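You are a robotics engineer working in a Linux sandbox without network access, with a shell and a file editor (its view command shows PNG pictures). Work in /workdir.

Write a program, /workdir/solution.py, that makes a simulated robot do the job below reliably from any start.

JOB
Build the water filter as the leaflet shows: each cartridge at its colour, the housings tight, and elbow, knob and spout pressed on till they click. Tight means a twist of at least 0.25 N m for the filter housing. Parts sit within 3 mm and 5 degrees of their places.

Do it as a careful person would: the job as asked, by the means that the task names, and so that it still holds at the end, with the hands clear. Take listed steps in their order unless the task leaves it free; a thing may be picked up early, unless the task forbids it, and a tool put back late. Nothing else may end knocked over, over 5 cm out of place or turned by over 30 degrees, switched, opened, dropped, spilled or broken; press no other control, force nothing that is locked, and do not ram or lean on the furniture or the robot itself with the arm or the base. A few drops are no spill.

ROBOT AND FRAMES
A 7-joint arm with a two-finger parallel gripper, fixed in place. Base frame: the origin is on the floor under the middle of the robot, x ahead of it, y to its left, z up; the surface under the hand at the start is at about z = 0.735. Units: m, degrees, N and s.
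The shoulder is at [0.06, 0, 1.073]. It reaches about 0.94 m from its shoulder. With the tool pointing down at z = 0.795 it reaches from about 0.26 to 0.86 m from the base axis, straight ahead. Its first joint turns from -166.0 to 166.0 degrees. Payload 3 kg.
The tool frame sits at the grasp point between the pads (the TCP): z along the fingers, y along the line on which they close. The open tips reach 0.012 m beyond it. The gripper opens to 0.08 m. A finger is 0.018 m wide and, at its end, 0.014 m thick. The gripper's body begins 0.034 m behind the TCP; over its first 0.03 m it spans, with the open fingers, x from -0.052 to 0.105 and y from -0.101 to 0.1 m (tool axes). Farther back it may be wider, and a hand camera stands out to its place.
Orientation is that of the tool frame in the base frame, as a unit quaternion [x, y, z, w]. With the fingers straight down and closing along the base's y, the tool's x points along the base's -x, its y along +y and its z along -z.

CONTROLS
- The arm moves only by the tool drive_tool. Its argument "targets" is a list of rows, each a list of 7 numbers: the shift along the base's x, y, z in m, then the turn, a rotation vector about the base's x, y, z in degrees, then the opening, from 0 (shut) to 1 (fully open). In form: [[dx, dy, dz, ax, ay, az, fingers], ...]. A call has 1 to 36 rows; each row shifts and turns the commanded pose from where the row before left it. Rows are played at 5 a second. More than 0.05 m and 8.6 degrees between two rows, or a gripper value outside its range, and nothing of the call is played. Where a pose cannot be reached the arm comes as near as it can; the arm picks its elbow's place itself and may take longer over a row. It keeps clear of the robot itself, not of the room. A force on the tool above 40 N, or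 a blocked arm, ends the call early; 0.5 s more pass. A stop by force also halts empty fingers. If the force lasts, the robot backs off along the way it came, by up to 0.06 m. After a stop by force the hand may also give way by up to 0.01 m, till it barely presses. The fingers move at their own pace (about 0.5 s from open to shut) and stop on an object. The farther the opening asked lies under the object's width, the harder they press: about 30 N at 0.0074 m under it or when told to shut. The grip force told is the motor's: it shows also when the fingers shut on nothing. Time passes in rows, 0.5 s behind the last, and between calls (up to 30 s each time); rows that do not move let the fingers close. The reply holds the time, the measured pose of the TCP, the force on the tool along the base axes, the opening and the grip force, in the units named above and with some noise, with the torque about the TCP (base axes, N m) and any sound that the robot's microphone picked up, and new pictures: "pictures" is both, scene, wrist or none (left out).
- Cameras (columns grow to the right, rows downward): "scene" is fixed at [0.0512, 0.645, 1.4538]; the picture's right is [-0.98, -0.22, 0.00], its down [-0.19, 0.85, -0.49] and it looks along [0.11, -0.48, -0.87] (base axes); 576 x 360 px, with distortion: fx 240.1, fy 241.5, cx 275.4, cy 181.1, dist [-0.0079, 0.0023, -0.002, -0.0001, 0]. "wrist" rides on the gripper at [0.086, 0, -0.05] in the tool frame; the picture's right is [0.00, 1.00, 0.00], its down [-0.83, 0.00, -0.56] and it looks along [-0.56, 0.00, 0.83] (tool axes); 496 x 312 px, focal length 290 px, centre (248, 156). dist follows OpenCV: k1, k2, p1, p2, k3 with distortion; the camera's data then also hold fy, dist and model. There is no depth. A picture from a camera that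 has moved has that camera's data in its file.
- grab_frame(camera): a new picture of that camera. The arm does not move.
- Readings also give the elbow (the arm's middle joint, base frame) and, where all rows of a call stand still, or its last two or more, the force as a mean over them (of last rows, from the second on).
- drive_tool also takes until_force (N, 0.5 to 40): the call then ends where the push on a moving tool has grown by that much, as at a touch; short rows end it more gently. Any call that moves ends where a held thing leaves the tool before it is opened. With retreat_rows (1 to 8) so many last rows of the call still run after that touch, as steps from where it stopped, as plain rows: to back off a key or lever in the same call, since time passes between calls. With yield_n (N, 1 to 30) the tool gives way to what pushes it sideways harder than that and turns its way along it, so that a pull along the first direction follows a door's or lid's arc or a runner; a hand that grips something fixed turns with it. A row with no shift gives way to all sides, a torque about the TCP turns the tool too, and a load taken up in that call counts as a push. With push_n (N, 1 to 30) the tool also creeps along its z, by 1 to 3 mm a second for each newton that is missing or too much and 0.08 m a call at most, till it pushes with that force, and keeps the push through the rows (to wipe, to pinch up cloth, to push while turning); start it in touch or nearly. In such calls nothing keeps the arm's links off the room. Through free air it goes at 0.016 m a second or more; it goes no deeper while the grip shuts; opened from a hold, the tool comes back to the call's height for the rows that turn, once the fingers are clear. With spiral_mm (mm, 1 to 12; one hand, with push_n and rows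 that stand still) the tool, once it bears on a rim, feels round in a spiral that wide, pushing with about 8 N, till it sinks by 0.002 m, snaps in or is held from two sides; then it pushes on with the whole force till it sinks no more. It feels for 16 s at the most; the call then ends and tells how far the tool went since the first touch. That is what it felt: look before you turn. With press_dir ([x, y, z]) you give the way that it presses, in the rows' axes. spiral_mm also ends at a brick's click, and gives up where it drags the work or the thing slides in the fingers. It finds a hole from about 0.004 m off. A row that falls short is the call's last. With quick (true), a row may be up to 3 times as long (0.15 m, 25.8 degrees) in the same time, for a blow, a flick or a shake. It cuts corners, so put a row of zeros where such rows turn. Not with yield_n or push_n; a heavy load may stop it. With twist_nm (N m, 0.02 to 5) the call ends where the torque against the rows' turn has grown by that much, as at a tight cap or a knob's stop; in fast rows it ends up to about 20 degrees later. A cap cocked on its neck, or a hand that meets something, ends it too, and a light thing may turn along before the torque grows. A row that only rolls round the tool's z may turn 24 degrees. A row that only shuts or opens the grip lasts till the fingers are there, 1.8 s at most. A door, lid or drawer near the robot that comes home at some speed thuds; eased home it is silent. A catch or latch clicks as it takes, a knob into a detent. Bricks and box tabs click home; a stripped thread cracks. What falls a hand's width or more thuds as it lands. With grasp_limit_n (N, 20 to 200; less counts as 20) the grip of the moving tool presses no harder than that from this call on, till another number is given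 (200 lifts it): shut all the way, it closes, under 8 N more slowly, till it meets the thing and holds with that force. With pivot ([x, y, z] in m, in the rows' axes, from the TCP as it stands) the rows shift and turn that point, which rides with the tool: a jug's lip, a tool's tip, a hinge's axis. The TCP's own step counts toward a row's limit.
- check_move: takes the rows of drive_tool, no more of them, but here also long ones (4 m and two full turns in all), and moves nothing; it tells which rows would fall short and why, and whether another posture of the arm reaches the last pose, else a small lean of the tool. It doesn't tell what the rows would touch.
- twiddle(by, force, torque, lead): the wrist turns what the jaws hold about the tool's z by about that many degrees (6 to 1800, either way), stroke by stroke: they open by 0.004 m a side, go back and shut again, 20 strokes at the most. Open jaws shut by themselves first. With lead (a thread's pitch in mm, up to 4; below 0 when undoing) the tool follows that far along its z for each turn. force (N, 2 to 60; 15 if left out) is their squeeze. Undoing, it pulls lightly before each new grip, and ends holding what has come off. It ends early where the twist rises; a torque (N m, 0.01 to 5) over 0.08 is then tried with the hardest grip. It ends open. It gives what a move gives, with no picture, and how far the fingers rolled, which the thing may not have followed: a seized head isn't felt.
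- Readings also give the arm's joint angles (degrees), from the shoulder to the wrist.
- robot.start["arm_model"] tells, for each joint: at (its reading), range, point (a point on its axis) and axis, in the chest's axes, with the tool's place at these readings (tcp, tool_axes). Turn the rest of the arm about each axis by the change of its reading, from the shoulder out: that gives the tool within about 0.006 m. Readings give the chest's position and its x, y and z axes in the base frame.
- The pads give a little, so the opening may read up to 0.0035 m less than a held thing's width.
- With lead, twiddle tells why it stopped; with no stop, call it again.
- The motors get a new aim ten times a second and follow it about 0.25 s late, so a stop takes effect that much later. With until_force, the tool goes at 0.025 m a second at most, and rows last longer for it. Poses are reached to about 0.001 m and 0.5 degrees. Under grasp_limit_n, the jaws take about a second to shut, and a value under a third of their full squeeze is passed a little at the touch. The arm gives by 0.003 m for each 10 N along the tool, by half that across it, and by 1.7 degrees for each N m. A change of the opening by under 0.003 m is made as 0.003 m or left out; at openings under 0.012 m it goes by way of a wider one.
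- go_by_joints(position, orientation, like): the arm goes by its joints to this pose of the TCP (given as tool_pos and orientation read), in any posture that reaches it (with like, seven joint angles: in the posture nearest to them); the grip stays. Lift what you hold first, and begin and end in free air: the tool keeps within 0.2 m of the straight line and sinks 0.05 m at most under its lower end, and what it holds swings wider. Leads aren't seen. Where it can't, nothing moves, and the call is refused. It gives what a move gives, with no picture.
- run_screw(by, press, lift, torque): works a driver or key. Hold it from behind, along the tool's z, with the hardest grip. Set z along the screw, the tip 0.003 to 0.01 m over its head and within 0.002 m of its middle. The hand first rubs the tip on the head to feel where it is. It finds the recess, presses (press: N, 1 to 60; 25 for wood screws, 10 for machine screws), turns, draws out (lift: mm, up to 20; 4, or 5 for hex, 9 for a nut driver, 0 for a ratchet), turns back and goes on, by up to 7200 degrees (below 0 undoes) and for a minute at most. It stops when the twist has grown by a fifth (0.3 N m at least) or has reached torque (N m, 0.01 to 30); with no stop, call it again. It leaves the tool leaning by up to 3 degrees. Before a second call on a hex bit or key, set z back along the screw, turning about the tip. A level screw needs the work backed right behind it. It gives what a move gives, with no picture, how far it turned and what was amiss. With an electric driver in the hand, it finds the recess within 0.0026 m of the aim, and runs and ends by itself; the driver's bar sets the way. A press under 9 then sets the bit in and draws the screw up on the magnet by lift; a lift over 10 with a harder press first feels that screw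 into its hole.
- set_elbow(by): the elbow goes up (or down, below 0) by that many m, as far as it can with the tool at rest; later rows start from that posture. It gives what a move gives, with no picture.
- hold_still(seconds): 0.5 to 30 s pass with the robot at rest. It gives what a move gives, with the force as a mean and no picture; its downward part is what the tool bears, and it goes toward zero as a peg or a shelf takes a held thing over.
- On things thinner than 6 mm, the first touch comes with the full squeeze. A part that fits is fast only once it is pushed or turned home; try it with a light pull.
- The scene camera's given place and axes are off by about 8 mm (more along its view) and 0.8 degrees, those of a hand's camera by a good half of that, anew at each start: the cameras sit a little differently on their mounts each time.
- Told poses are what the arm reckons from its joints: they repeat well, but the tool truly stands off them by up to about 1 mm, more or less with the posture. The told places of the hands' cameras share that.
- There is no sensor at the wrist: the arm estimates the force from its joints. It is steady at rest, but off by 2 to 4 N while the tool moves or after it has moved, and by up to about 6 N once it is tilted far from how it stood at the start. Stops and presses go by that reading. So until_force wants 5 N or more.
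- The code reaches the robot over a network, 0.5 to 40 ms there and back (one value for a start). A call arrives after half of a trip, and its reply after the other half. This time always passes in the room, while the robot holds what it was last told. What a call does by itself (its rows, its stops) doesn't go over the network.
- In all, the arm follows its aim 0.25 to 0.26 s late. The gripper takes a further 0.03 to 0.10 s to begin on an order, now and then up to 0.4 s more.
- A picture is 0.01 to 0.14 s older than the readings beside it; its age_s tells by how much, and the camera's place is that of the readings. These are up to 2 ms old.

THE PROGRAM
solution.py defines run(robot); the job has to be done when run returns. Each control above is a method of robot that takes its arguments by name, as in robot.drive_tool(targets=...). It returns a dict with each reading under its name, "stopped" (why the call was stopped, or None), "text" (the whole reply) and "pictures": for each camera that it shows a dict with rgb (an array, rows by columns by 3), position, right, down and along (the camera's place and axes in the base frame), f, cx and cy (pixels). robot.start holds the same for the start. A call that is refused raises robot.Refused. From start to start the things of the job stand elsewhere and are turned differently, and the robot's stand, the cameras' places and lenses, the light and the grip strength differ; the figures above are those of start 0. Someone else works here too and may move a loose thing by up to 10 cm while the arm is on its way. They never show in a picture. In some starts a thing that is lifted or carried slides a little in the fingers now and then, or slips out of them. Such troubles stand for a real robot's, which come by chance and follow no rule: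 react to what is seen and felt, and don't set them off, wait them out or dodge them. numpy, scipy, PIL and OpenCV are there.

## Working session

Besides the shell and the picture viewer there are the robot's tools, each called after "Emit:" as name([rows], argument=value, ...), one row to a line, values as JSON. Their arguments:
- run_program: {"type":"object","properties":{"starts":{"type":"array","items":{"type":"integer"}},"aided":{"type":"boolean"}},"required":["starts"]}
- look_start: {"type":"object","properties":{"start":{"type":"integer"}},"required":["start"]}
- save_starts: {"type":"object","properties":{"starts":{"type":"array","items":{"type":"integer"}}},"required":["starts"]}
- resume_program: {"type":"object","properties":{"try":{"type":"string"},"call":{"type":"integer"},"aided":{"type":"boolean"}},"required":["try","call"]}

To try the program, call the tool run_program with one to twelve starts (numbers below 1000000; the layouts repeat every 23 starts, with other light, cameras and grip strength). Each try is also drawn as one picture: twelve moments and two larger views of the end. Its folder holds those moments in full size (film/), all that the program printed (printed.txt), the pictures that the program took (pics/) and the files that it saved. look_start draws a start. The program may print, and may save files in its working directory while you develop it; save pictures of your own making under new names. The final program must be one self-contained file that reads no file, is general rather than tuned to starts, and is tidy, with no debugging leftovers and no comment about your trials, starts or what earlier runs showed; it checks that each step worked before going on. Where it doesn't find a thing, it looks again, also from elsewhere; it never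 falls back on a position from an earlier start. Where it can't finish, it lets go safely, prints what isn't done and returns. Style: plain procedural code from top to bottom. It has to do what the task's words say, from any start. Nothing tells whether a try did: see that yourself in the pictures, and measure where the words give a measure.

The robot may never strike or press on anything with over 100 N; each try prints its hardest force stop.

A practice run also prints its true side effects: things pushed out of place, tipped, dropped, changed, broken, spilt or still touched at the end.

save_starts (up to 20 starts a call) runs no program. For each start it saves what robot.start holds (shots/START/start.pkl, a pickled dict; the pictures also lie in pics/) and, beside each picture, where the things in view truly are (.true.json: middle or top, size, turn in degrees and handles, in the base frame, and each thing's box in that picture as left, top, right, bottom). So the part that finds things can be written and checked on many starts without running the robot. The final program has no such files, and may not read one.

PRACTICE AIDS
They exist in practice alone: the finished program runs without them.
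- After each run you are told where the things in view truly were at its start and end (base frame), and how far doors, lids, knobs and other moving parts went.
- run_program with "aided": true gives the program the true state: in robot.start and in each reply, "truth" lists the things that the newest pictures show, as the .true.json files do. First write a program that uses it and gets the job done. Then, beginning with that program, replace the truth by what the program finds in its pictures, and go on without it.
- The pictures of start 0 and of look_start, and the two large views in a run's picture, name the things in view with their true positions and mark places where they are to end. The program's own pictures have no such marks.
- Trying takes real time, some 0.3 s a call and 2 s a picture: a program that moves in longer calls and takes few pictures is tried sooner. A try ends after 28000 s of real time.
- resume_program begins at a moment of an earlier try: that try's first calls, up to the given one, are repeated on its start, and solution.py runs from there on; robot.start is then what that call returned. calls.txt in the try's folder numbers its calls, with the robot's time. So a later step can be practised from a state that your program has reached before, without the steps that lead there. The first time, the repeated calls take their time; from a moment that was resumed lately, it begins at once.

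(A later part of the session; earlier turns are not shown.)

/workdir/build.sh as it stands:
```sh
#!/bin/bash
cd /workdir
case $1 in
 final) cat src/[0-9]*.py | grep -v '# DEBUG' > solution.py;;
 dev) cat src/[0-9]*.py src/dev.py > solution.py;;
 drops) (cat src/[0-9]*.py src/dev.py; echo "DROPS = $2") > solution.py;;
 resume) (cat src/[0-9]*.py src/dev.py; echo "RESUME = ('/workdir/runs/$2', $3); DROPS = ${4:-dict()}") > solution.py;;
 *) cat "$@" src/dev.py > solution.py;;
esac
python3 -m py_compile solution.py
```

```bash
cd /workdir && cat src/10_frames.py src/20_parts.py src/60_finding.py
```

```text
"""Builds the water filter: seals, cartridges, housings, elbow, knob and spout, in that order.

Lengths are in millimetres and angles in degrees. A pose is a 4 x 4 matrix in the robot's base
frame; a part's own frame sits in the middle of its foot, with z along its axis.
"""
from contextlib import suppress
from functools import partial

import cv2
import numpy as np
from scipy.ndimage import maximum_filter1d
from scipy.spatial.transform import Rotation

# ---------------------------------------------------------------------------- poses

UP = np.array([0.0, 0.0, 1.0])
DOWN = np.diag([-1.0, 1.0, -1.0, 1.0])


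def unit(v):
    return v / (np.linalg.norm(v, axis=-1, keepdims=True) + 1e-12)


def wrap(angle):
    return (angle + 180) % 360 - 180


def shift(x=0.0, y=0.0, z=0.0):
    offset = np.stack(np.broadcast_arrays(x, y, z), -1)
    pose = np.tile(np.eye(4), offset.shape[:-1] + (1, 1))
    pose[..., :3, 3] = offset
    return pose


def turn(x=0.0, y=0.0, z=0.0):
    vector = np.stack(np.broadcast_arrays(x, y, z), -1).astype(float)
    pose = np.tile(np.eye(4), vector.shape[:-1] + (1, 1))
    matrices = Rotation.from_rotvec(vector.reshape(-1, 3), degrees=True).as_matrix()
    pose[..., :3, :3] = matrices.reshape(vector.shape[:-1] + (3, 3))
    return pose


def inverse(pose):
    return np.linalg.inv(pose)


def carry(pose, points):
    """Points given in the frame of a pose (or of many poses), in the frame outside it."""
    points = np.asarray(points, float)
    if points.ndim == 1:
        return pose[..., :3, :3] @ points + pose[..., :3, 3]
    return points @ np.swapaxes(pose[..., :3, :3], -1, -2) + pose[..., None, :3, 3]


def heading(vector):
    return np.degrees(np.arctan2(vector[..., 1], vector[..., 0]))


def angle_between(a, b):
    return np.degrees(np.arccos(np.clip(np.sum(unit(a) * unit(b), -1), -1, 1)))


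def step_between(a, b):
    """Shift and rotation vector, along the base's axes, that lead from one pose to another."""
    rotation = Rotation.from_matrix(b[:3, :3] @ a[:3, :3].T)
    return b[:3, 3] - a[:3, 3], rotation.as_rotvec(degrees=True)


def grid(*axes):
    return [values.ravel() for values in np.meshgrid(*axes, indexing='ij')]


def in_batches(function, rows, size):
    """A function's results for many rows, worked out a few at a time to spare memory."""
    return np.concatenate([function(rows[first:first + size]) for first in range(0, len(rows), size)])


SPINS = turn(z=np.arange(0, 360, 7.5))

# ---------------------------------------------------------------------------- the things

TABLE = 735.0
BOARD = 747.0
SLAB = 34.0
BOSS_TOP = 52.0
BOSSES = (-90.0, 0.0, 90.0)
NOZZLE = (0, -70, 111)


def tube(start, end, radius, colour, bore=0.0, edges='sides foot top'):
    """A cylinder; edges names those of its outlines that show well in a picture."""
    start, end = np.array(start, float), np.array(end, float)
    swing = unit(np.cross(UP, end - start)) * angle_between(UP, end - start)
    return {'pose': shift(*(start + end) / 2) @ turn(*swing), 'half': (radius, np.linalg.norm(end - start) / 2),
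            'bore': bore, 'colour': colour, 'edges': edges}


def post(x, y, low, high, radius, colour, **details):
    return tube((x, y, low), (x, y, high), radius, colour, **details)


def block(middle, half, colour, rounding=0.0):
    return {'pose': shift(*middle), 'half': half, 'rounding': rounding, 'colour': colour, 'edges': 'outline'}


def on_bend(angle):
    """A point on the middle line of the spout's bend."""
    return 0, -35 + 35 * np.cos(np.radians(angle)), 130 + 35 * np.sin(np.radians(angle))


def spout_shape():
    line = [(0, 0, 38), *map(on_bend, range(0, 181, 20)), NOZZLE]
    return [post(0, 0, 0, 30, 12.5, 'chrome', edges='sides foot')] + [
        dict(tube(a, b, 5, 'chrome', edges='sides'), padding=13) for a, b in zip(line, line[1:])]


SHAPES = {
    'board': [block((0, 0, -6), (360, 165, 6), 'walnut')],
    'leaflet': [dict(block((0, 0, 0), (225, 6, 156), 'print'), pose=shift(0, 255, 120) @ turn(x=-30))],
    'base': [block((0, 0, 17), (185, 50, 17), 'white', rounding=5),
             post(-157, 0, SLAB, 46.5, 6.1, 'blue'),
             post(157, -27, SLAB, 44, 3.7, 'brass'),
             post(157, 24, SLAB, 50, 5, 'chrome', edges=''),
             *[post(x, 0, SLAB, BOSS_TOP, 21, 'white', edges='') for x in BOSSES],
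             *[post(x, 0, BOSS_TOP, 72, 5.7, 'white', edges='') for x in BOSSES]],
    'rest': [block((0, 0, 6), (125, 16, 6), 'white')],
    'stand': [block((0, 0, 6), (45, 45, 6), 'pine'), post(0, 0, 12, 31, 4, 'pine', edges='')],
    'seal': [post(0, 0, 0.3, 5.7, 28.3, 'black', bore=22.6, edges='foot top bore')],
    'sediment': [post(0, 0, 0, 97.5, 17.3, 'white', bore=7.5, edges='sides foot top bore')],
    'carbon': [post(0, 0, 0, 97.5, 17.3, 'black', bore=7.5)],
    'mineral': [post(0, 0, 0, 97.5, 17.3, 'orange', bore=7.5, edges='sides foot top bore')],
    'housing': [post(0, 0, 0, 19.3, 28.8, 'blue', bore=23),
                post(0, 0, 19.3, 112, 26.8, 'clear', edges='sides'),
                post(0, 0, 112, 121, 22, 'clear', edges='')],
    'elbow': [post(0, 0, 0.4, 31.2, 12.9, 'grey'),
              tube((-20.2, 0, 23.6), (-12, 0, 23.6), 6.5, 'grey', edges='sides'),
              tube((-23.9, 0, 23.6), (-20.2, 0, 23.6), 7, 'blue')],
    'knob': [post(0, 0, 0.6, 16.1, 13.5, 'blue')],
    'spout': spout_shape(),
}
CHANNEL = [block((0, 0, 2), (125, 12, 2), 'white')] + [block((0, y, 6), (125, 3, 6), 'white') for y in (-15, 15)]
TABLE_TOP = block((700, 0, TABLE - 100), (3000, 3000, 100), 'pine')
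CARTRIDGES = ('sediment', 'carbon', 'mineral')
LENGTHS = {'seal': 6, 'housing': 121, 'elbow': 31, 'knob': 19, 'spout': 170, **dict.fromkeys(CARTRIDGES, 97.5)}
FLAT_TILTS = {'knob': 90.0, 'spout': 93.3}
CORE_HEIGHTS = {'base': 30, 'rest': 6, 'stand': 10, 'housing': 28, 'knob': 10, 'elbow': 13, 'seal': 3}


def new_thing(kind, pose=np.eye(4)):
    return {'kind': kind, 'shape': SHAPES[kind], 'pose': pose, 'score': 0.0,
            'misses': [], 'doubts': [], 'failures': 0, 'fast': False}


def solids_of(things):
    return [dict(piece, pose=thing['pose'] @ piece['pose']) for thing in things for piece in thing['shape']]


def things_but(job, *left_out):
    return [thing for thing in job['things'] if all(thing is not other for other in left_out)]


def middle_of(thing):
    return carry(thing['pose'], UP * LENGTHS.get(thing['kind'], SLAB) / 2)


def heights_of(part):
    """Heights of the lowest and the highest point of a part."""
    heights = []
    for piece in solids_of([part]):
        x, y, z, middle = piece['pose'][2]
        reach = np.dot(piece['half'], (np.hypot(x, y), abs(z)))
        heights += [middle - reach, middle + reach]
    return min(heights), max(heights)


def obstacles(job, *left_out):
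    """The solids to keep clear of; thin pipes are padded, lest they slip between the points that stand for the hand."""
    things = things_but(job, job['held'], *left_out)
    solids = solids_of([dict(thing, shape=CHANNEL) if thing['kind'] == 'rest' else thing for thing in things])
    return [TABLE_TOP] + [dict(solid, half=np.add(solid['half'], solid.get('padding', 0))) for solid in solids]


# ---------------------------------------------------------------------------- finding things


def ramp(values, zero, one):
    return np.clip((values - zero) / (one - zero), 0, 1).astype(np.float32)


def measure_light(job, views):
    """Takes the colour of white and the warmth of the wood from the pictures."""
    pixels = np.vstack([view['rgb'][::3, ::3][view['free'][::3, ::3] > 0] for view in views])
    darkest = pixels.min(1)
    white = np.median(pixels[darkest >= np.percentile(darkest, 95)], 0)
    job['balance'] = (white.mean() / white).astype(np.float32)
    pixels = pixels * job['balance'] + 0.03
    warmth = np.log(pixels[:, 0] / pixels[:, 2])
    job['warmth'] = np.median(warmth[warmth > 0.3])


def colour_maps(job, view):
    """For each colour, how well each pixel of a picture matches it."""
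    if 'colours' not in view:
        red, green, blue = cv2.split(cv2.GaussianBlur(view['rgb'], (0, 0), 0.7) * job['balance'] + np.float32(0.03))
        warmth, light = np.log(red / blue) / job['warmth'], (red + green + blue) / 3
        yellow = (green - blue) / np.maximum(red - blue, 0.02)
        neutral = ramp(warmth, 0.5, 0.25) * ramp(warmth, -0.9, -0.55)
        wood = ramp(warmth, 0.15, 0.35)
        slope = np.hypot(*[cv2.Sobel(np.log(light), cv2.CV_32F, k, 1 - k) / 8 for k in (0, 1)])
        busy = ramp(cv2.GaussianBlur(slope, (0, 0), 1.2), 0.025, 0.09)
        pale = ramp(cv2.GaussianBlur(ramp(warmth, 0.6, 0.3), (0, 0), 1), 0, 0.5)
        maps = {
            'white': neutral * ramp(light, 0.35, 0.55), 'grey': neutral * ramp(light, 0.18, 0.3),
            'black': ramp(warmth, 0.7, 0.4) * ramp(warmth, -1.2, -0.8) * ramp(light, 0.38, 0.26),
            'clear': ramp(warmth, 0.5, 0.25), 'blue': ramp(warmth, -0.45, -0.9),
            'orange': ramp(warmth, 1.3, 1.6) * ramp(red - blue, 0.2, 0.35),
            'pine': wood * ramp(yellow, 0.45, 0.53), 'walnut': wood * ramp(yellow, 0.53, 0.45),
            'chrome': busy, 'sheen': busy * (0.6 + 0.4 * pale), 'gleam': busy * (0.2 + 0.8 * pale)}
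        view['colours'] = {colour: match.astype(np.float16) for colour, match in maps.items()}
    return view['colours']


def shown_as(colour, pose):
    """Chrome mirrors the room while it stands, and the white ceiling once it lies."""
    return 'gleam' if colour == 'chrome' and pose[2, 2] < 0.9 else colour


def silhouette(job, view, solid, swell):
    """Mask of the pixels that a solid, taken larger by swell, covers in a picture."""
    camera, mask = camera_of(job, view), np.zeros_like(view['free'])
    half = np.array(solid['half']) + swell
    if len(half) == 3:
        corners = box_points(*[np.linspace(-h, h, 5) for h in half])
    else:
        angle, height = grid(np.radians(np.arange(0, 360, 30)), (-half[1], half[1]))
        corners = np.c_[half[0] * np.cos(angle), half[0] * np.sin(angle), height]
    corners = carry(solid['pose'], corners)
    ahead = (corners - camera[:3, 3]) @ camera[:3, 2] > 5
    if ahead.any():
        paint(mask, project(view, camera, corners[ahead]), 1)
    return mask


def unexplained(job, view, known):
    """Mask of the pixels that neither the fingers nor the known things account for."""
    mask = view['free'].copy()
    for solid in solids_of([thing for thing in known if thing['kind'] != 'board']):
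        plain = solid['colour'] in ('white', 'black', 'blue', 'orange', 'pine')
        mask *= 1 - silhouette(job, view, solid, 3) * (colour_maps(job, view)[solid['colour']] if plain else 1)
    return mask


def belief(job, views, masks, colour, points):
    """How far the pictures agree that there is this colour at the points."""
    total, seen = 0.1, 0.5
    for view, mask in zip(views, masks):
        pixels = project(view, camera_of(job, view), points)
        pair = sample(cv2.merge([colour_maps(job, view)[colour] * mask, mask]), pixels)
        total, seen = total + pair[..., 0], seen + pair[..., 1]
    return total / seen


def skin(piece, swell):
    """Points on the walls of a piece that is taken larger or smaller by swell."""
    if len(piece['half']) == 3:
        x, y, z = piece['half']
        points = box_points(np.linspace(-1, 1, 9) * (x + swell), np.linspace(-1, 1, 7) * (y + swell), (-1, 0, 1))
        return carry(piece['pose'], points[points[:, 2] == 0] + UP * z / 2)
    radius, half = piece['half']
    if piece['bore'] > 0.7 * radius and half < 5:
        rings = [(radius + swell, 0), (piece['bore'] - swell, 0)] if swell > 0 else [((radius + piece['bore']) / 2, 0)]
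    else:
        ends = max(half + min(swell, 0), 0)
        rings = [(max(radius + swell, 0), z) for z in np.linspace(-ends, ends, int(half / 12) + 2)]
        rings += [(radius / 2, side * (half + swell)) for side in (-1, 1) if swell > 0]
    angle = np.linspace(0, 2 * np.pi, 4 + 2 * int(radius / 6), endpoint=False)
    points = np.vstack([np.c_[r * np.cos(angle), r * np.sin(angle), z + 0 * angle] for r, z in rings])
    return carry(piece['pose'], points)


def probes(thing, margin):
    """For each telling colour of a thing: points that should show it, and points around it that should not."""
    shape, found = thing['shape'], []
    for colour in dict.fromkeys(piece['colour'] for piece in shape):
        if thing['kind'] == 'base' and colour not in ('white', 'blue'):
            continue
        pieces = [piece for piece in shape if piece['colour'] == colour]
        inner = np.vstack([skin(piece, -0.7 * margin) for piece in pieces])
        outer = np.vstack([skin(piece, margin) for piece in pieces])
        outer = outer[gaps(outer, shape if colour == 'clear' else pieces) > 0.8 * margin]
        found.append((colour, inner, outer, 1.0 if len(inner) > 25 or len(shape) == 1 else 0.4))
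    return found


def likeness(job, views, masks, thing, poses, margin, quick=False):
    """How much the pictures look as if a thing had each of the poses, from zero to one."""
    scores, weights = [], []
    for colour, inner, outer, weight in probes(thing, margin):
        colour = shown_as(colour, poses[0])
        if quick:
            inner, outer = inner[::len(inner) // 5 + 1], outer[::len(outer) // 5 + 1]
        scores.append(belief(job, views, masks, colour, carry(poses, inner)).mean(1) -
                      0.7 * belief(job, views, masks, colour, carry(poses, outer)).mean(1))
        weights.append(weight)
    return np.average(scores, 0, weights)


def ground_height(job, places):
    """Height of what a thing at each of the places would rest on."""
    height = np.full(len(places), TABLE)
    for thing in job['things']:
        if thing['kind'] in ('board', 'rest', 'base', 'stand'):
            slab = solids_of([thing])[0]
            local = (places[:, :2] - slab['pose'][:2, 3]) @ slab['pose'][:2, :2]
            over = (np.abs(local) < slab['half'][:2]).all(1)
            height[over] = np.maximum(height[over], slab['pose'][2, 3] + slab['half'][2])
    return height


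def points_on(kind):
    return np.vstack([skin(piece, 0) for piece in SHAPES[kind]])


def on_ground(kind, poses):
    """Poses of a part, moved up or down till it just touches level ground at the origin."""
    return shift(z=-carry(poses, points_on(kind))[..., 2].min(-1)) @ poses


def tipped(kind, tilt, spins=(0,)):
    """Poses of a part that is spun about its axis and tipped over in any direction, with its middle over the origin."""
    yaw, spin = grid(np.arange(0, 360, 10 if len(spins) == 1 else 20), spins)
    return on_ground(kind, turn(z=yaw) @ turn(y=tilt) @ turn(z=spin) @ shift(z=-LENGTHS[kind] / 2))


def resting_ways(kind):
    """The ways in which a thing can rest, likeliest first, each as poses on level ground around the origin."""
    yaws = turn(z=np.arange(0, 360, 10))
    if kind not in LENGTHS:
        return [turn(z=np.arange(0, 360, 4))]
    if kind == 'seal':
        leaning = yaws[::2, None] @ turn(y=[-12, -21, -35, -50, -65, -80]) @ shift(SHAPES[kind][0]['half'][0])
        return [shift(z=[0]), shift(z=[BOSS_TOP - SLAB]), leaning.reshape(-1, 4, 4)]
    if kind == 'spout':
        return [tipped(kind, FLAT_TILTS[kind], [spin]) for spin in (2.3, 177.7)]
    lying, upturned = tipped(kind, 90), yaws @ shift(z=LENGTHS[kind]) @ turn(x=180)
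    if kind == 'elbow':
        return [yaws, tipped(kind, 90, [-100]), tipped(kind, 90, [100]), lying, tipped(kind, 54, [180]), upturned]
    return [yaws[:1], lying[:18] if kind in CARTRIDGES else lying] + [upturned[:1]] * (kind == 'knob')


def propped_ways(kind):
    """Further ways, in which a part that has fallen may lean on something."""
    if kind not in LENGTHS or kind in ('seal', 'spout'):
        return []
    tilts = (30, 55, 75) if kind in CARTRIDGES else (30, 55, 75, 88, 102, 125, 150)
    return [tipped(kind, tilt, np.arange(0, 360, 36) if kind == 'elbow' else [0]) for tilt in tilts]


def upright(thing):
    return abs(thing['pose'][2, 2]) > np.cos(np.radians(2))


def rests_level(thing):
    """Whether a thing is taken to rest flat on the ground, so that only its place and heading have to be found."""
    flat = abs(angle_between(thing['pose'][:3, 2], UP) - FLAT_TILTS.get(thing['kind'], np.inf)) < 0.1
    return flat or upright(thing) and thing['kind'] != 'spout'


def refit(job, views, thing, windows=(4, 3, 2, 1.5)):
    """Fits a thing's pose to the pictures and tells how well its outline matches."""
    level = rests_level(thing)
    height = 0.3 if thing['kind'] in LENGTHS else 0.01
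    edges = fit(job, views, [thing], [4, 4, height, 0.01, 0.01, 5] if level else [4, 4, 4, 4, 4, 6], windows)[0]
    if not level:
        ground = ground_height(job, carry(thing['pose'], skin(thing['shape'][0], 0))).min()
        thing['pose'] = shift(z=np.clip(ground - heights_of(thing)[0], 0, 1.5)) @ thing['pose']
    return edges


def polish(thing, merit, spread, frame, count=150):
    """Tries ever smaller changes of a thing's pose, along the axes of a frame, and keeps those of most merit."""
    random = np.random.default_rng(0)
    for scale in (1, 0.7, 0.5, 0.3, 0.15):
        changes = np.vstack([np.zeros(6), scale * random.normal(size=(count, 6)) * spread])
        poses = frame @ shift(*changes[:, :3].T) @ turn(*changes[:, 3:].T) @ inverse(frame) @ thing['pose']
        thing['pose'] = poses[np.argmax(merit(poses))]


def edge_merit(job, views, thing):
    """A measure, for poses near a held thing's own, of how much of its outline lies on edges in all the pictures."""
    view, camera = views[-1], camera_of(job, views[-1])
    points, runs = visible_outline(thing, [], view, camera)
    normals = unit(project(view, camera, points + 0.1 * runs) - project(view, camera, points))[:, ::-1] * [1, -1]
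    points = carry(inverse(thing['pose']), points)
    smooth = [cv2.GaussianBlur(other['rgb'], (0, 0), 1.5) for other in views]
    slopes = [[cv2.Sobel(rgb, cv2.CV_32F, 1 - k, k) / 8 * view['free'][..., None] for k in (0, 1)] for rgb in smooth]

    def merit(poses):
        pixels = project(view, camera, carry(poses, points))
        across = [sum(sample(slope[k], pixels) * normals[:, k, None] for k in (0, 1)) for slope in slopes]
        return np.tanh(np.linalg.norm(across, axis=-1).min(0) / 0.05).sum(1) / max(len(points), 20)
    return merit


def promising(job, views, masks, kind, ways, places):
    """Those of the places at which the pictures show a thing's colour."""
    if kind == 'board':
        return places
    core = [(0, 0, CORE_HEIGHTS.get(kind, 16))]
    if kind == 'seal' and len(ways) == 1:
        core = carry(ways[0], skin(SHAPES[kind][0], -5))
    elif kind != 'seal' and ways[0, 2, 2] < 0.99:
        core = carry(ways[0], [UP * LENGTHS[kind] / 2])
    colour = shown_as(SHAPES[kind][kind == 'housing']['colour'], ways[0])
    hint = in_batches(lambda some: belief(job, views, masks, colour, some[:, None] + core).mean(1), places, 20000)
    return places[np.argsort(-hint)[:np.clip(np.sum(hint > 0.5), 1000 if kind == 'base' else 50, 1500)]]


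def settle(job, views, masks, model, poses, margin):
    """The thing like a model that matches the pictures best, from the best of some poses on, with its score."""
    merit = partial(likeness, job, views, masks, model, margin=margin)
    thing = dict(model, pose=poses[np.argmax(merit(poses))])
    spread = [margin / 2, margin / 2, 0, 0, 0, 3] if rests_level(thing) else [2, 2, 2, 3, 3, 4]
    polish(thing, merit, spread, shift(*middle_of(thing)))
    edges = refit(job, views, thing, (margin, 0.7 * margin, 3, 2, 1.5))
    return dict(thing, score=edges * merit(thing['pose'][None])[0])


def best_of(job, views, masks, model, ways, places, margin):
    """The thing like a model that matches the pictures best, of those that rest in these ways at these places."""
    poses = (shift(*promising(job, views, masks, model['kind'], ways, places).T)[:, None] @ ways).reshape(-1, 4, 4)
    scores = in_batches(partial(likeness, job, views, masks, model, margin=margin, quick=True), poses, 20000)
    return settle(job, views, masks, model, poses[np.argsort(-scores)[:800]], margin)


def trace_spout(job, views, masks, model, centre):
    """A few guesses at the spout near a place, leaning in any way: straight runs of chrome with the bend at an end."""
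    def best(sets, count):
        scores = in_batches(lambda some: belief(job, views, masks, 'sheen', some).mean(1), sets, 10000)
        return np.argsort(-scores)[:count]
    span, solids = np.arange(-140, 141, 4), [TABLE_TOP] + solids_of(job['things'])
    points = np.stack(grid(centre[0] + span, centre[1] + span, np.arange(TABLE + 4, BOARD + 130, 4)), 1)
    points = points[best(points[:, None], 20000)]
    points = points[np.argsort(gaps(points, solids) < 2, kind='stable')[:6000]]
    starts, ends = np.random.default_rng(0).choice(points, (2, 200000))
    ways = unit(ends - starts)
    runs = best(starts[:, None] + np.arange(0, 121, 12)[:, None] * ways[:, None], 100)
    swings = unit(np.cross(UP, ways[runs])) * angle_between(UP, ways[runs])[:, None]
    axes = shift(*(starts + 60 * ways)[runs].T) @ turn(*swings.T)
    placings = turn(x=[0, 180])[:, None, None] @ shift(z=np.arange(-110, -40, 6))[:, None] @ SPINS
    poses = (axes[:, None] @ placings.reshape(-1, 4, 4)).reshape(-1, 4, 4)
    line = [(0, 0, z) for z in range(5, 130, 15)] + [on_bend(angle) for angle in range(0, 211, 15)]
    poses = poses[best(carry(poses, line), 8000)]
    poses, guesses = poses[gaps(carry(poses, line), solids).min(1) > -2], []
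    while len(poses) and len(guesses) < 3:
        alike = separation(poses, poses[0]) < 50
        guesses.append(settle(job, views, masks, model, poses[alike][:400], 5))
        poses = poses[~alike]
    return guesses


def search(job, views, model, centre, radius, shunned=()):
    """The likeliest new thing like a model within a radius, away from the shunned places, with a score up to one."""
    kind, masks = model['kind'], [unexplained(job, view, things_but(job, job['held'])) for view in views]
    margin = {'board': 14, 'base': 10}.get(kind, 5)
    span = np.arange(-radius, radius, 0.8 * margin)
    places = np.stack(grid(centre[0] + span, centre[1] + span, [0]), 1)
    places = places[(np.hypot(*(places - centre)[:, :2].T) < radius) & (np.hypot(*(places - SHOULDER)[:, :2].T) < 1100)]
    for place in shunned:
        places = places[np.hypot(*(places - place)[:, :2].T) > 30]
    places[:, 2] = BOARD if kind in ('board', 'base') else ground_height(job, places)
    if kind == 'stand' and (places[:, 2] > TABLE).any():
        places = places[places[:, 2] > TABLE]
    found, propped = [best_of(job, views, masks, model, ways, places, margin) for ways in resting_ways(kind)], []
    if kind == 'spout':
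        places = (centre, middle_of(max(found, key=lambda thing: thing['score'])))
        propped = [guess for place in places for guess in trace_spout(job, views, masks, model, place)]
    elif max(thing['score'] for thing in found) < GOOD_SCORE:
        places = np.vstack([places, places[places[:, 2] > BOARD] * [1, 1, 0] + BOARD * UP])
        propped = [best_of(job, views, masks, model, ways, places, margin) for ways in propped_ways(kind)]
    found += [dict(thing, score=thing['score'] - 0.03) for thing in propped]
    return max(found, key=lambda thing: thing['score'] + 0.03 * (thing is found[0]))


def search_spout(job, views, stand):
    """The spout as it sits on its stand."""
    thing, masks = new_thing('spout'), [unexplained(job, view, things_but(job, stand)) for view in views]
    merit = partial(likeness, job, views, masks, thing, margin=6)
    yaw, lean = grid(np.arange(0, 360, 4), (0, 3, 6))
    poses = stand['pose'] @ shift(z=13.5) @ turn(z=yaw) @ turn(x=lean)
    thing['pose'] = poses[np.argmax(merit(poses))]
    polish(thing, merit, [0.3, 0.3, 0, 1.2, 1.2, 3], stand['pose'] @ shift(z=22))
    edges = fit(job, views, [thing], [0.5, 0.5, 0.8, 2, 2, 3], (4, 3, 2, 1.5))[0]
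    return dict(thing, score=edges * merit(thing['pose'][None])[0])
```

```bash
cd /workdir && cat src/65_looking.py src/90_run.py src/dev.py; cat runs/051_start218/printed.txt | head -40; ls runs/051_start218
```

```text
# ---------------------------------------------------------------------------- looking

GOOD_SCORE = 0.27
SURVEY_VIEWS = ((-330, -60, -45, 60, 400), (-330, -60, 45, 60, 400), (-100, -80, 90, 70, 380), (-60, -60, 0, 80, 350),
                (0, -40, -60, 55, 330), (100, -80, -75, 70, 380), (340, -80, -45, 60, 400), (340, -80, 45, 60, 400),
                (100, -60, 30, 45, 380))


def take_picture(job):
    pause(job, pictures='wrist')
    return read_picture(job['reply'])


def past_held(job, view):
    """A picture with the held part blanked out."""
    masks = [1 - silhouette(job, view, solid, 4) for solid in solids_of([job['held']] if job['held'] else [])]
    return dict(view, free=np.prod([view['free']] + masks, 0))


def viewpoints(target, distance):
    """Tool poses within easy reach that aim the camera at a target, with the yaw, pitch and distance of each."""
    yaw, pitch, scale = grid(np.arange(-90, 181, 15), np.arange(35, 91, 5), (0.85, 1, 1.15, 1.3))
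    tools = turn(z=heading(target - SHOULDER) + yaw) @ turn(y=pitch - CAMERA_PITCH) @ DOWN
    cameras = tools @ CAMERA_MOUNT
    tools[:, :3, 3] = target - distance * scale[:, None] * cameras[:, :3, 2] - cameras[:, :3, 3]
    easy = strain(tools) < 0.8
    return tools[easy], yaw[easy], pitch[easy], scale[easy]


def look_from_above(job, target, yaw, pitch, distance):
    """A list with one picture of a place, taken from well above everything; empty if the arm can't get there."""
    straighten_arm(job)
    tools, yaws, pitches, scales = viewpoints(target, distance)
    costs = np.abs(yaws - yaw) / 30 + np.abs(pitches - pitch) / 15 + 3 * np.abs(scales - 1)
    for tool in [tools[k] for k in np.argsort(costs) if tools[k, 2, 3] > 970][:2]:
        if travel(job, tool):
            return [past_held(job, take_picture(job))]
    return []


def observe(job, thing, distance, count, target=None):
    """Pictures of a thing, or of one place on it, from several sides on which nothing hides it."""
    straighten_arm(job)
    target = middle_of(thing) if target is None else target
    tools, _, pitches, scales = viewpoints(target, distance)
    if len(tools):
        free = clearance(tools, obstacles(job), hand_points(job)) > 30
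        tools, pitches, scales = tools[free], pitches[free], scales[free]
    eyes = (tools @ CAMERA_MOUNT)[:, :3, 3]
    marks = target + np.array([(0, 0, 0), (12, 0, 5), (-12, 0, 5), (0, 12, 5), (0, -12, 5)])
    rays = marks[:, None] + np.linspace(0.06, 0.8, 16)[:, None] * (eyes[:, None] - marks)[:, :, None]
    covered = (gaps(rays, obstacles(job, thing)).min(2) < 2).mean(1)
    costs = 5 * covered + np.abs(pitches - 50) / 40 + 2 * scales + strain(tools)
    views = []
    for _ in range(count + 2):
        if len(views) < count and len(tools):
            here = tool_pose(job)
            best = np.argmin(costs + np.abs(posture(tools)['roll'] - posture(here)['roll']) / 200)
            costs += 3 * ramp(angle_between(eyes - target, eyes[best] - target), 60, 0)
            if travel(job, tools[best]):
                views.append(past_held(job, take_picture(job)))
    return views


def first_of(job, kind):
    return next(thing for thing in job['things'] if thing['kind'] == kind)


def facing_away(pose):
    """A pose, turned round if need be so that its y leads away from the robot."""
    return pose @ turn(z=180) if carry(inverse(pose), SHOULDER)[1] > 0 else pose


def bare(base):
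    """The base's slab alone; it is easier to find than with the things on it, but looks alike from both ends."""
    return dict(base, shape=base['shape'][:1])


def survey(job):
    """Finds the base, sets the camera's place on the hand right by it, and then finds everything else."""
    slab = bare(new_thing('base'))
    for bearings in ((-40, 10, 60), (35, -15, -65)):
        targets = [carry(shift(SHOULDER[0]) @ turn(z=bearing), (680, 0, TABLE)) for bearing in bearings]
        views = [view for target in targets for view in look_from_above(job, target, 0, 60, 580)]
        if not views:
            continue
        measure_light(job, views)
        slab = search(job, views, slab, np.array([500, 100, 0]), 700)
        for x, y, *view in SURVEY_VIEWS:
            views += look_from_above(job, carry(facing_away(slab['pose']), (x, y, 0)), *view)
        measure_light(job, views)
        slab = search(job, views, slab, slab['pose'][:3, 3], 130)
        fingers = dict(views[0], rgb=np.median([view['rgb'] for view in views], 0).astype(np.float32))
        if fit(job, views, [slab], [10, 10, 5, 0.02, 0.02, 3], (12, 9, 7, 5, 3, 2, 1.5), fingers=fingers)[0] > 0.6:
            break
        job['mount'] = CAMERA_MOUNT
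    else:
        return False
    base, ways = new_thing('base'), slab['pose'] @ turn(z=[0, 180])
    base['pose'] = ways[np.argmax(likeness(job, views, [view['free'] for view in views], base, ways, 4))]
    job.update(base=base, things=[base], survey=views)
    board = search(job, views, new_thing('board'), base['pose'][:3, 3], 130)
    board['pose'] = facing_away(board['pose'])
    job['things'] += [board, new_thing('leaflet', board['pose'])]
    for kind in ('stand', 'rest', *['seal'] * 3, *['housing'] * 3, 'carbon', 'mineral', 'sediment', 'knob', 'elbow'):
        job['things'].append(search(job, views, new_thing(kind), base['pose'][:3, 3], 620))
    job['things'].append(search_spout(job, views, first_of(job, 'stand')))
    sharp = [thing for thing in job['things'] if thing['kind'] in ('seal', 'knob', *CARTRIDGES)
             and upright(thing) and thing['score'] > GOOD_SCORE]
    fit(job, views, [base] + sharp, [4, 4, 0.3, 0.01, 0.01, 3], (3, 2, 1.5), fingers=fingers)
    for thing in job['things']:
        if thing['kind'] in LENGTHS and thing['score'] < 0.2:
            locate(job, thing)
    return True


def rate(job, views, thing):
    """How well a thing, where it is thought to be, matches the pictures."""
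    masks = [unexplained(job, view, things_but(job, thing, job['held'])) for view in views]
    edges = fit(job, views, [thing], [0.01] * 6, (1.5,))[0]
    return edges * likeness(job, views, masks, thing, thing['pose'][None], 5)[0]


def try_pose(job, views, thing, pose, windows=(6, 4, 3, 2, 1.5)):
    """A copy of a thing, fitted to the pictures from a pose on, with its score."""
    trial = dict(thing, pose=pose)
    edges = refit(job, views, trial, windows)
    return dict(trial, score=rate(job, views, trial) + 0.15 * ramp(edges, 0.65, 0.8))


def hole_shown(job, views, face):
    """How plainly pictures show a dark hole in the middle of the face under a pose; below zero if they show none."""
    rings, total = carry(face, np.multiply.outer((1.5, 8), SPINS[::4, :3, 0])), 0.0
    for view in views:
        camera = camera_of(job, view)
        inner, outer = sample(view['rgb'], project(view, camera, rings)).mean((1, 2)) + 0.02
        facing = unit(face[:3, 3] - camera[:3, 3]) @ face[:3, 2]
        total += ramp(facing, 0.15, 0.5) * np.clip(np.log(outer / inner) - 0.15, -0.15, 0.3)
    return total


def right_way_round(job, views, knob):
    """A knob's pose, or the reverse one, whichever has the hole at its foot; its outline is the same in both."""
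    reverse = knob['pose'] @ shift(z=17) @ turn(x=180)
    foot, top = [hole_shown(job, views, face) for face in (knob['pose'], reverse)]
    print('   hole', round(float(foot), 2), round(float(top), 2), knob['pose'][:3, 2])  # DEBUG
    return reverse if top > foot else knob['pose']


def likeliest(job, views, thing, centre, radius, shunned=()):
    """A copy of a thing with the pose, within a radius or at its last place, that matches new pictures best."""
    if not views:
        return dict(thing, score=0.0)
    others = dict(job, things=things_but(job, thing))
    options = [search(others, views, bare(thing) if thing['kind'] == 'base' else thing, centre, radius, shunned)]
    if thing['kind'] == 'base':
        reverse = angle_between(options[0]['pose'][:3, 0], thing['pose'][:3, 0]) > 90
        options = [try_pose(others, views, thing, options[0]['pose'] @ turn(z=180 * reverse), (12, 9, 6, 4, 3, 2, 1.5))]
    if not shunned:
        options.append(try_pose(others, views, thing, thing['pose']))
    if thing['kind'] == 'spout':
        options.append(search_spout(others, views, first_of(job, 'stand')))
    best = max(options, key=lambda option: option['score'])
    print('   likeliest', thing['kind'], radius, [round(float(o['score']), 2) for o in options], 'at', middle_of(best).round(), 'moved', middle_of(best) - middle_of(thing))  # DEBUG
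    return dict(best, pose=right_way_round(job, views, best)) if thing['kind'] == 'knob' else best


def look_around(job, place, sweep):
    """Pictures from above: of the surroundings of a place in the first sweep, of the whole table in the later ones."""
    if sweep == 0:
        spots = [(np.r_[place[:2], BOARD], yaw, 65, 430) for yaw in (-60, 0, 60)]
    else:
        frame, side = facing_away(job['base']['pose']), (1, -1)[sweep % 2 == 0]
        spots = [(carry(frame, (x, y + 35 * side - 35, 0)), side * yaw, pitch, far + 60)
                 for x, y, yaw, pitch, far in SURVEY_VIEWS]
    return [view for spot in spots for view in look_from_above(job, *spot)]


def locate(job, thing):
    """Looks closely at a thing and tells whether it is found.

    Where it isn't, the search widens and each new guess gets a close look; in the end the best gets a second one.
    """
    kind, known, last, rejected = thing['kind'], thing['pose'], middle_of(thing), []
    distance = {'housing': 270, 'spout': 300, 'base': 380, **dict.fromkeys(CARTRIDGES, 250)}.get(kind, 200)
    supports = [first_of(job, name) for held, name in (('seal', 'rest'), ('spout', 'stand')) if held == kind]
    for _ in range(8):
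        before, sweep = middle_of(thing), len(rejected)
        views = observe(job, thing, distance, 3 + sweep // 2)
        seen = likeliest(job, views, thing, before, 60)
        if seen['score'] > GOOD_SCORE * (0.55 if sweep == 4 else 0.6 if kind in ('spout', 'base') else 1):
            thing.update(pose=seen['pose'], score=seen['score'])
            for support in supports:
                refit(job, views, support)
            if np.linalg.norm(middle_of(thing) - before) < 45:
                return True
            continue
        rejected.append(seen)
        if sweep == 4:
            thing['pose'] = known
            break
        if sweep == 3:
            thing['pose'] = max(rejected, key=lambda guess: guess['score'])['pose']
            continue
        views = look_around(job, last, sweep)
        for support in supports:
            moved = likeliest(job, views, support, middle_of(support), 130)
            support['pose'] = moved['pose'] if moved['score'] > GOOD_SCORE else support['pose']
        centre, radius = ((last, 220), (last, 450), (middle_of(job['base']), 700))[sweep]
        shunned = [middle_of(guess) for guess in rejected if sweep]
        thing['pose'] = likeliest(job, views, thing, centre, radius, shunned)['pose']
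    return False

# ---------------------------------------------------------------------------- the job

STEPS = ([('seal', x, 0) for x in BOSSES], [(kind, x, 0) for kind, x in zip(CARTRIDGES, BOSSES)],
         [('housing', x, 0) for x in BOSSES], [('elbow', -157, 0)], [('knob', 157, -27)], [('spout', 157, 24)])


def seat_of(task):
    kind, x, y = task
    return shift(x, y, SEAT_HEIGHTS[kind])


def plan_task(job, task, part):
    """The next move that brings a part nearer to its seat; or None."""
    heights, _, release = WAYS_DOWN[task[0]]
    seat = job['base']['pose'] @ seat_of(task) @ shift(z=release)
    plan = plan_move(job, part, seat, heights[0] - release)
    if on_peg(part['kind'], part['pose']) and not (plan and plan['direct']):
        return plan_swivel(job, part, partial(unhandiness, job, part, seat)) or plan
    return plan


def task_for(job, tasks, part):
    """The first of the tasks for a part's kind, unless the part already stands over the seat of another."""
    place = carry(inverse(job['base']['pose']), middle_of(part))[:2]
    return min((task for task in tasks if task[0] == part['kind']), key=lambda task: np.hypot(*(place - task[1:])) > 19)


def easiest(job, tasks):
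    """Of the loose parts for some tasks, the one that is easiest to fit now."""
    def trouble(part):
        task = task_for(job, tasks, part)
        plan, way = plan_task(job, task, part), carry(job['base']['pose'], (*task[1:], 0)) - middle_of(part)
        return (plan['cost'] if plan else 100) + np.linalg.norm(way) / 100 + 50 * part['failures']
    return min((thing for thing in job['things'] if any(thing['kind'] == task[0] for task in tasks)), key=trouble)


def bring(job, plan, seat):
    """Carries out a plan, which leaves the hand empty; tells whether it went as planned."""
    if 'path' in plan:
        return swivel(job, plan)
    done = pick_up(job, plan) and (insert(job, seat) if plan['direct'] else put_down(job, plan['goal']))
    if job['held']:
        (let_go if done else put_aside)(job)
    return done


def install(job, tasks, part):
    """Finds a part, takes it to a seat by way of any stops that it needs, and checks it there; gives the task done."""
    kind, smooth, fetched = part['kind'], True, False
    if kind != 'spout':
        clear_nozzle(job, job['base']['pose'] @ seat_of(task_for(job, tasks, part)))
    for _ in range(8):
        if not smooth:
            locate(job, job['base'])
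        if not locate(job, part):
            break
        task = task_for(job, tasks, part)
        seat = seat_of(task)
        if sits_on(part, job['base']['pose'] @ seat) and (part['fast'] or kind not in (*SNAPPING, 'housing')):
            return task
        if kind != 'housing' or not sits_on(part, job['base']['pose'] @ seat, 12):
            plan = plan_task(job, task, part)
            if not fetched and (plan is None or len(part['misses']) % 3 == 2):
                plan = plan_fetch(job, part) or plan
            show_plan(job, task, part, plan)  # DEBUG
            if plan is None and not push_free(job, part):
                break
            smooth = plan is not None and bring(job, plan, seat)
            fetched = smooth and plan['rough']
            if not smooth or not plan['direct']:
                continue
        firm = kind != 'housing' or screw_tight(job, part, seat)
        smooth = inspect(job, part, seat) and firm
        if smooth:
            return task
        print('!! not well', kind, SPY.n, firm)  # DEBUG
    return None


def build(job):
    """Does the steps in their order, and strikes each task off when it is done."""
    if not survey(job):
        return
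    for tasks in job['steps']:
        failures = 0
        while tasks and failures < 4:
            part = easiest(job, tasks)
            task = install(job, tasks, part)
            if task:
                join_base(job, part, seat_of(task))
                tasks.remove(task)
            else:
                part['failures'] += 1
                failures += 1
        if tasks:
            return


def run(robot):
    job = {'robot': robot, 'reply': robot.start, 'opening': 80.0, 'held': None, 'sounds': '', 'mount': CAMERA_MOUNT,
           'things': [], 'steps': [list(step) for step in STEPS]}
    job['aim'] = home = tool_pose(job)
    try:
        build(job)
    except (robot.Refused, ValueError) as trouble:
        print('CRASH', _tb.format_exc())  # DEBUG
        print('Stopped early:', trouble)
        if job['held']:
            put_aside(job)
    set_opening(job, 80)
    if not travel(job, home):
        rise(job, 120, until_force=15)
    left = [task[0] for tasks in job['steps'] for task in tasks]
    print('Not done: ' + ', '.join(left) if left else 'The water filter is built.')
# ---- development hook
import pickle as _pickle, traceback as _tb, time as _time
_run = run
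np.set_printoptions(precision=2, suppress=True, linewidth=200)
class _Spy:
    def __init__(s, robot):
        s._r = robot; s.start = robot.start; s.Refused = robot.Refused; s.log = []; s.n = 0; s.sabotage = False; s.stream = open('log.pkl', 'wb'); s.truth = {}; s.last = robot.start; s.trace = open('trace.txt', 'w', buffering=1)
    def __getattr__(s, name):
        def call(**kw):
            if s.sabotage and name == 'drive_tool' and len(kw['targets']) > 3:
                s.sabotage = False; rows = [list(r) for r in kw['targets']]; k = int(_RNG.integers(2, len(rows)))
                rows = rows[:k + 1]; rows[-1][6] = min(s.last['gripper_width'] / 0.08 + 0.15, 1)
                r = s._r.drive_tool(targets=rows); heard = r.get('heard')
                r = dict(s._r.drive_tool(targets=[[0] * 7])); s.n += 1
                r['stopped'] = f'FORCED in row {k}: the held thing left the tool; the commanded pose is now the measured one'; r['heard'] = heard
            else:
                r = getattr(s._r, name)(**kw)
            s.n += 1
            if 'tool_pos' in r: s.last = r
            if 'tool_pos' in r:
                rows = np.array(kw.get('targets', np.zeros((0, 7)))); tot = rows.sum(0)
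                s.trace.write(f"{s.n} {len(rows)}r d{np.round(tot[:3]*1000,1)} a{np.round(tot[3:6],1)} o{rows[-1,6]*80 if len(rows) else 0:.0f} { {k:v for k,v in kw.items() if k!='targets'} or ''} -> p{np.round(np.array(r['tool_pos'])*1000,1)} q{np.round(r['joint angles']).astype(int)} f{r['contact_force']} w{r['gripper_width']*1000:.1f} g{r['gripper_force']} {(r['stopped'] or '')[:70]} {r.get('heard') or ''}\n")
            if r.get('stopped') and 'until_force' not in kw and 'twist_nm' not in kw: print(f'   [call {s.n} {name} stopped: {r["stopped"][:200]}]', s.last['tool_pos'], s.last['joint angles'])
            if r.get('heard'): print(f'   [call {s.n} heard {r["heard"]}]')
            if r.get('pictures'):
                s.log.append(dict(call=s.n, t=s.last['t'], tool_pos=s.last['tool_pos'], orientation=s.last['orientation'], joints=s.last['joint angles'], width=s.last['gripper_width'], pictures=r['pictures'], truth=r.get('truth', [])))
                _pickle.dump(s.log[-1], s.stream); s.stream.flush(); s.log[-1]['pictures'] = None
            return r
        return call
def run(robot):
    global SPY
    SPY = _Spy(robot); t0 = _time.process_time()
    import contextlib
    with open('out.txt', 'w', buffering=1) as f, contextlib.redirect_stdout(f):
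        try: _run(SPY) if not globals().get('RESUME') else _resume(SPY)
        except Exception: print('CRASH', _tb.format_exc())
    text = open('out.txt').read(); marks = [' '.join(l[3:].split())[:48] for l in text.splitlines() if l.startswith('!!')]
    print(len(marks), '' if DROPS else '; '.join(marks[:12]), text[text.index('CRASH'):][-700:] if 'CRASH' in text else text.splitlines()[-1])
    print('cpu', round(_time.process_time() - t0), 'calls', SPY.n, 'pictures', len(SPY.log), 't', SPY.last['t'], 'MB', __import__('resource').getrusage(0).ru_maxrss // 1000, 'forced', _FORCED)
_KIND={'filter base':'base','housing seal':'seal','sediment cartridge':'sediment','carbon cartridge':'carbon','mineral cartridge':'mineral','filter housing':'housing','spout':'spout','tap knob':'knob','inlet elbow':'elbow','seal rest':'rest','walnut pastry board':'board','spout stand':'stand'}
_MID={'base':(0,0,36),'seal':(0,0,3),'sediment':(0,0,49),'carbon':(0,0,49),'mineral':(0,0,49),'housing':(0,0,61),'spout':(0,-31,85.5),'knob':(0,0,9.5),'elbow':(-5.5,0,16)}
def _err(th):
    T=[t for l in SPY.log[-3:] for t in l['truth'] if _KIND.get(t['name'])==th['kind']]
    if not T: return ''
    c=carry(th['pose'],_MID[th['kind']]); t=min(T[::-1],key=lambda t:np.linalg.norm(np.array(t['centre'])*1000-c))
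    return f"err {c-np.array(t['centre'])*1000} yaw {wrap(heading(th['pose'][:3,0])-t['yaw']):.1f} tilt {angle_between(th['pose'][:3,2],UP):.0f}/{t['tilt']}"
def show_plan(job, task, part, plan):
    s=f"[{SPY.n} p{len(SPY.log)}] {task} at {middle_of(part).round()} up{part['pose'][2,2]:.2f} {_err(part)} "
    if plan:
        g=inverse(plan['pose'])@plan['tool']
        s+='ROUGH '*plan['rough']+f"w{plan['width']:.0f} cost {plan['cost']:.1f} tilt {np.degrees(np.arctan2(g[2,0],-g[2,2])):.0f} h {g[2,3]:.0f} yaw {heading(g[:3,1])-90:.0f} "+('direct' if plan['direct'] else 'SWIVEL' if 'path' in plan else f"stop {plan['goal'][:3,3].round()} up {plan['goal'][2,2]:.2f}")
    print(s if plan else s+'NO PLAN')
    _pickle.dump({k:v for k,v in job.items() if k not in ('robot','reply','survey')},open(f'job{SPY.n}.pkl','wb'))
_HELD = []
def _held_err(job, views):
    part, tool = job['held'], views[-1]['tool']
    T = [t for t in SPY.log[-1]['truth'] if _KIND.get(t['name']) == part['kind'] and np.linalg.norm(np.array(t['centre']) * 1000 - tool[:3, 3]) < 110]
    _HELD.append(dict(kind=part['kind'], grip=job['grip'], n=len(views), pic=len(SPY.log) - 1, call=SPY.n)); _pickle.dump(_HELD, open('held.pkl', 'wb'))
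    if not T: return ''
    c = carry(part['pose'], _MID[part['kind']]); t = min(T, key=lambda t: np.linalg.norm(np.array(t['centre']) * 1000 - c))
    return f"ERR {(c - np.array(t['centre']) * 1000).round(1)} tilt {angle_between(part['pose'][:3, 2], UP):.0f}/{t['tilt']}"
def _resume(robot):
    global survey
    folder, call = RESUME; SPY.n = call
    state = _pickle.load(open(f'{folder}/job{call}.pkl', 'rb'))
    views = [read_picture(dict(l, gripper_width=l['width'])) for l in _readlog(state.get('source', folder) + '/log.pkl')[:12]]
    def survey(job):
        job.update(state, survey=views, source=state.get('source', folder)); return True
    _run(robot)

def _readlog(path):
    out = []
    with open(path, 'rb') as f:
        while True:
            try: x = _pickle.load(f)
            except Exception: return out
            out += x if isinstance(x, list) else [x]
DROPS, _FORCED, _RNG, _travel, _build = {}, {}, np.random.default_rng(), travel, build
def travel(job, goal):
    if job['held']:
        kind = job['held']['kind']; kind = 'cartridge' if kind in CARTRIDGES else kind
        chance, most = DROPS.get(kind, (0, 0))
        if _FORCED.get(kind, 0) < most and _RNG.random() < chance and separation(job['aim'], goal) > 70:
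            SPY.sabotage = True; _FORCED[kind] = _FORCED.get(kind, 0) + 1
    done = _travel(job, goal); SPY.sabotage = False
    return done
def build(job):
    _build(job)
    while DROPS and 'base' in job and any(job['steps']):
        k = next(k for k, t in enumerate(job['steps']) if t); print('!! GIVEN UP', job['steps'][k], SPY.n); job.setdefault('given_up', []).extend(job['steps'][k]); job['steps'][k] = []
        global survey
        survey = lambda job: True
        _build(job)
    job['steps'].append(job.get('given_up', []))
Not done: seal, seal, sediment, carbon, mineral, housing, housing, housing, elbow, knob, spout
calls.txt
film
film.png
pics
printed.txt
solution.py
```

```bash
cd /workdir && cp -r src src_bak14 && ./build.sh dev && cat off.py see.py t42.py; ls shots | head -80 | tr '\n' ' '
```

```text
from rl import readlog
import glob,pickle,os,types,numpy as np,cv2,time
np.set_printoptions(precision=2,suppress=True,linewidth=200)
S=types.ModuleType('S'); src=''.join(open(f).read() for f in sorted(glob.glob('/workdir/src/[0-9]*.py')))
open('/workdir/v/cat.py','w').write(src); exec(compile(src,'/workdir/v/cat.py','exec'),S.__dict__)
SURV=sorted(glob.glob('/workdir/runs/01[56]_*'),key=lambda r:int(r.split('start')[1]))
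def load(run):
    L=readlog(run+'/log.pkl')
    V=[]
    for l in L:
        v=S.read_picture(dict(l,gripper_width=l['width'])); v['log']=l; V.append(v)
    return V
def truths(V):
    T={}
    for v in V:
        for t in v['log']['truth']: T[(t['name'],tuple(t['centre']) if 'housing' in t['name'] else 0)]=t
    return list(T.values())
def job_of(run,V):
    f=run+'/mount.npy'; job={}
    if os.path.exists(f): job['mount']=np.load(f)
    else: S.calibrate(job,V[:12])
    return job

KIND={'filter base':'base','housing seal':'seal','sediment cartridge':'sediment','carbon cartridge':'carbon','mineral cartridge':'mineral','filter housing':'housing','spout':'spout','tap knob':'knob','inlet elbow':'elbow','seal rest':'rest','walnut pastry board':'board','spout stand':'stand'}
MID={'base':(0,0,36),'seal':(0,0,3),'sediment':(0,0,49),'carbon':(0,0,49),'mineral':(0,0,49),'housing':(0,0,61),'spout':(0,-31,85.5),'knob':(0,0,9.5),'elbow':(-5.5,0,16),'rest':(0,0,6),'board':(0,0,-6),'stand':(0,0,15)}
def true_thing(t):
    k=KIND[t['name']]; R=S.turn(z=t['yaw'])@(S.turn(y=t['tilt']) if k!='spout' else S.turn(x=t['tilt']))
    return S.new_thing(k,S.shift(*np.array(t['centre'])*1000)@R@S.shift(*-np.array(MID[k])))
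def true_things(V): return [true_thing(t) for t in truths(V) if t['name'] in KIND]
def centre(th): return S.carry(th['pose'],MID[th['kind']])
def overlay(job,v,things,zoom=2,crop=None):
    im=cv2.resize((v['rgb'][:,:,::-1]*255).astype(np.uint8),None,fx=zoom,fy=zoom,interpolation=cv2.INTER_CUBIC); cam=S.camera_of(job,v)
    for th in things:
        P,_=S.visible_outline(th,S.solids_of([o for o in job['things'] if o is not th and o['kind']!='board']),v,cam)
        for q in (S.project(v,cam,P)+.5)*zoom-.5: cv2.circle(im,tuple(np.round(q*8).astype(int)),7,(0,255,0),-1,cv2.LINE_AA,3)
    if crop:
        c=S.project(v,cam,centre(things[0]))*zoom; im=cv2.getRectSubPix(im,(crop,crop),tuple(c))
    return cv2.rotate(im,cv2.ROTATE_180)
from mont import mont
# see.py RUN cols scale idx...  (pictures by log index, rotated so fingers are on top)
import sys,pickle,cv2,numpy as np
from mont import mont
from rl import readlog
L=readlog('runs/'+sys.argv[1]+'/log.pkl'); ims=[]
for k in map(int,sys.argv[4:]):
    im=np.ascontiguousarray(np.asarray(L[k]['pictures']['wrist']['rgb'])[:,:,::-1]); cv2.putText(im,f"{k} c{L[k]['call']}",(5,15),0,.5,(0,0,255),1); ims.append(im)
mont(ims,int(sys.argv[2]),'v/a.png',float(sys.argv[3]))
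from t14 import *
from multiprocessing import Pool
def first(run,n=12):
    L=[]
    with open(run+'/log.pkl','rb') as f:
        for _ in range(n): L.append(pickle.load(f))
    return L
def one(run):
    try: L=first(run)
    except Exception: return None
    if L[0]['call']>5: return None
    V=[S.read_picture(dict(l,gripper_width=l['width'])) for l in L]; T=[t for l in L for t in l['truth'] if t['name']=='filter base']
    if not T: return None
    t=T[-1]; out=[run[5:]]
    for new in (0,1):
        job=dict(mount=S.CAMERA_MOUNT,things=[],held=None); [v.pop('colours',0) for v in V]
        m=dict(S.new_thing('base'),shape=S.SHAPES['base'][:1]) if new else S.new_thing('base')
        S.measure_light(job,V[:3]); base=S.search(job,V[:3],m,np.array([500,100,0]),700); d0=np.hypot(*(base['pose'][:2,3]-np.array(t['centre'][:2])*1000))
        S.measure_light(job,V); base=S.search(job,V,base,base['pose'][:3,3],130); d1=np.hypot(*(base['pose'][:2,3]-np.array(t['centre'][:2])*1000))
        fingers=dict(V[0],rgb=np.median([v['rgb'] for v in V],0).astype(np.float32))
        e=S.fit(job,V,[base],[10,10,5,0.02,0.02,3],(12,9,7,5,3,2,1.5),fingers=fingers)[0]
        full=S.new_thing('base'); ways=base['pose']@S.turn(z=[0,180]); lk=S.likeness(job,V,[v['free'] for v in V],full,ways,4); full['pose']=ways[np.argmax(lk)]
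        if new: S.fit(job,V,[full],[4,4,0.3,0.01,0.01,3],(3,2,1.5),fingers=fingers)
        out.append([d0,d1,e,*(centre(full)-np.array(t['centre'])*1000),S.wrap(S.heading(full['pose'][:3,0])-t['yaw']),abs(lk[0]-lk[1]),*np.r_[S.step_between(S.CAMERA_MOUNT,job['mount'])]])
    return out
if __name__=='__main__':
    runs=sorted(r for r in glob.glob('runs/0*') if r[5:8]>='032' and os.path.exists(r+'/log.pkl'))
    with Pool(os.cpu_count()) as p: R=[r for r in p.map(one,runs,1) if r]
    pickle.dump(R,open('v/t42.pkl','wb')); A=np.array([r[1:] for r in R]); print(A.shape)
    for k in (0,1): print('median',np.median(A[:,k],0)); print('min',A[:,k].min(0)); print('max',A[:,k].max(0))
    print('diff',np.percentile(np.abs(A[:,1]-A[:,0]),[50,95],0))
    for r,a in zip(R,A):
        if a[:,0].max()>30 or a[:,1].max()>15 or a[:,2].min()<.6 or np.abs(a[:,3:7]).max()>2.5 or a[1,7]<.08: print(r[0]); print(a)
0 1 10 11 12 13 14 15 16 17 18 19 2 20 21 22 23 24 25 26 27 28 29 3 30 31 32 33 34 35 36 37 38 39 4 5 6 7 8 9 
```

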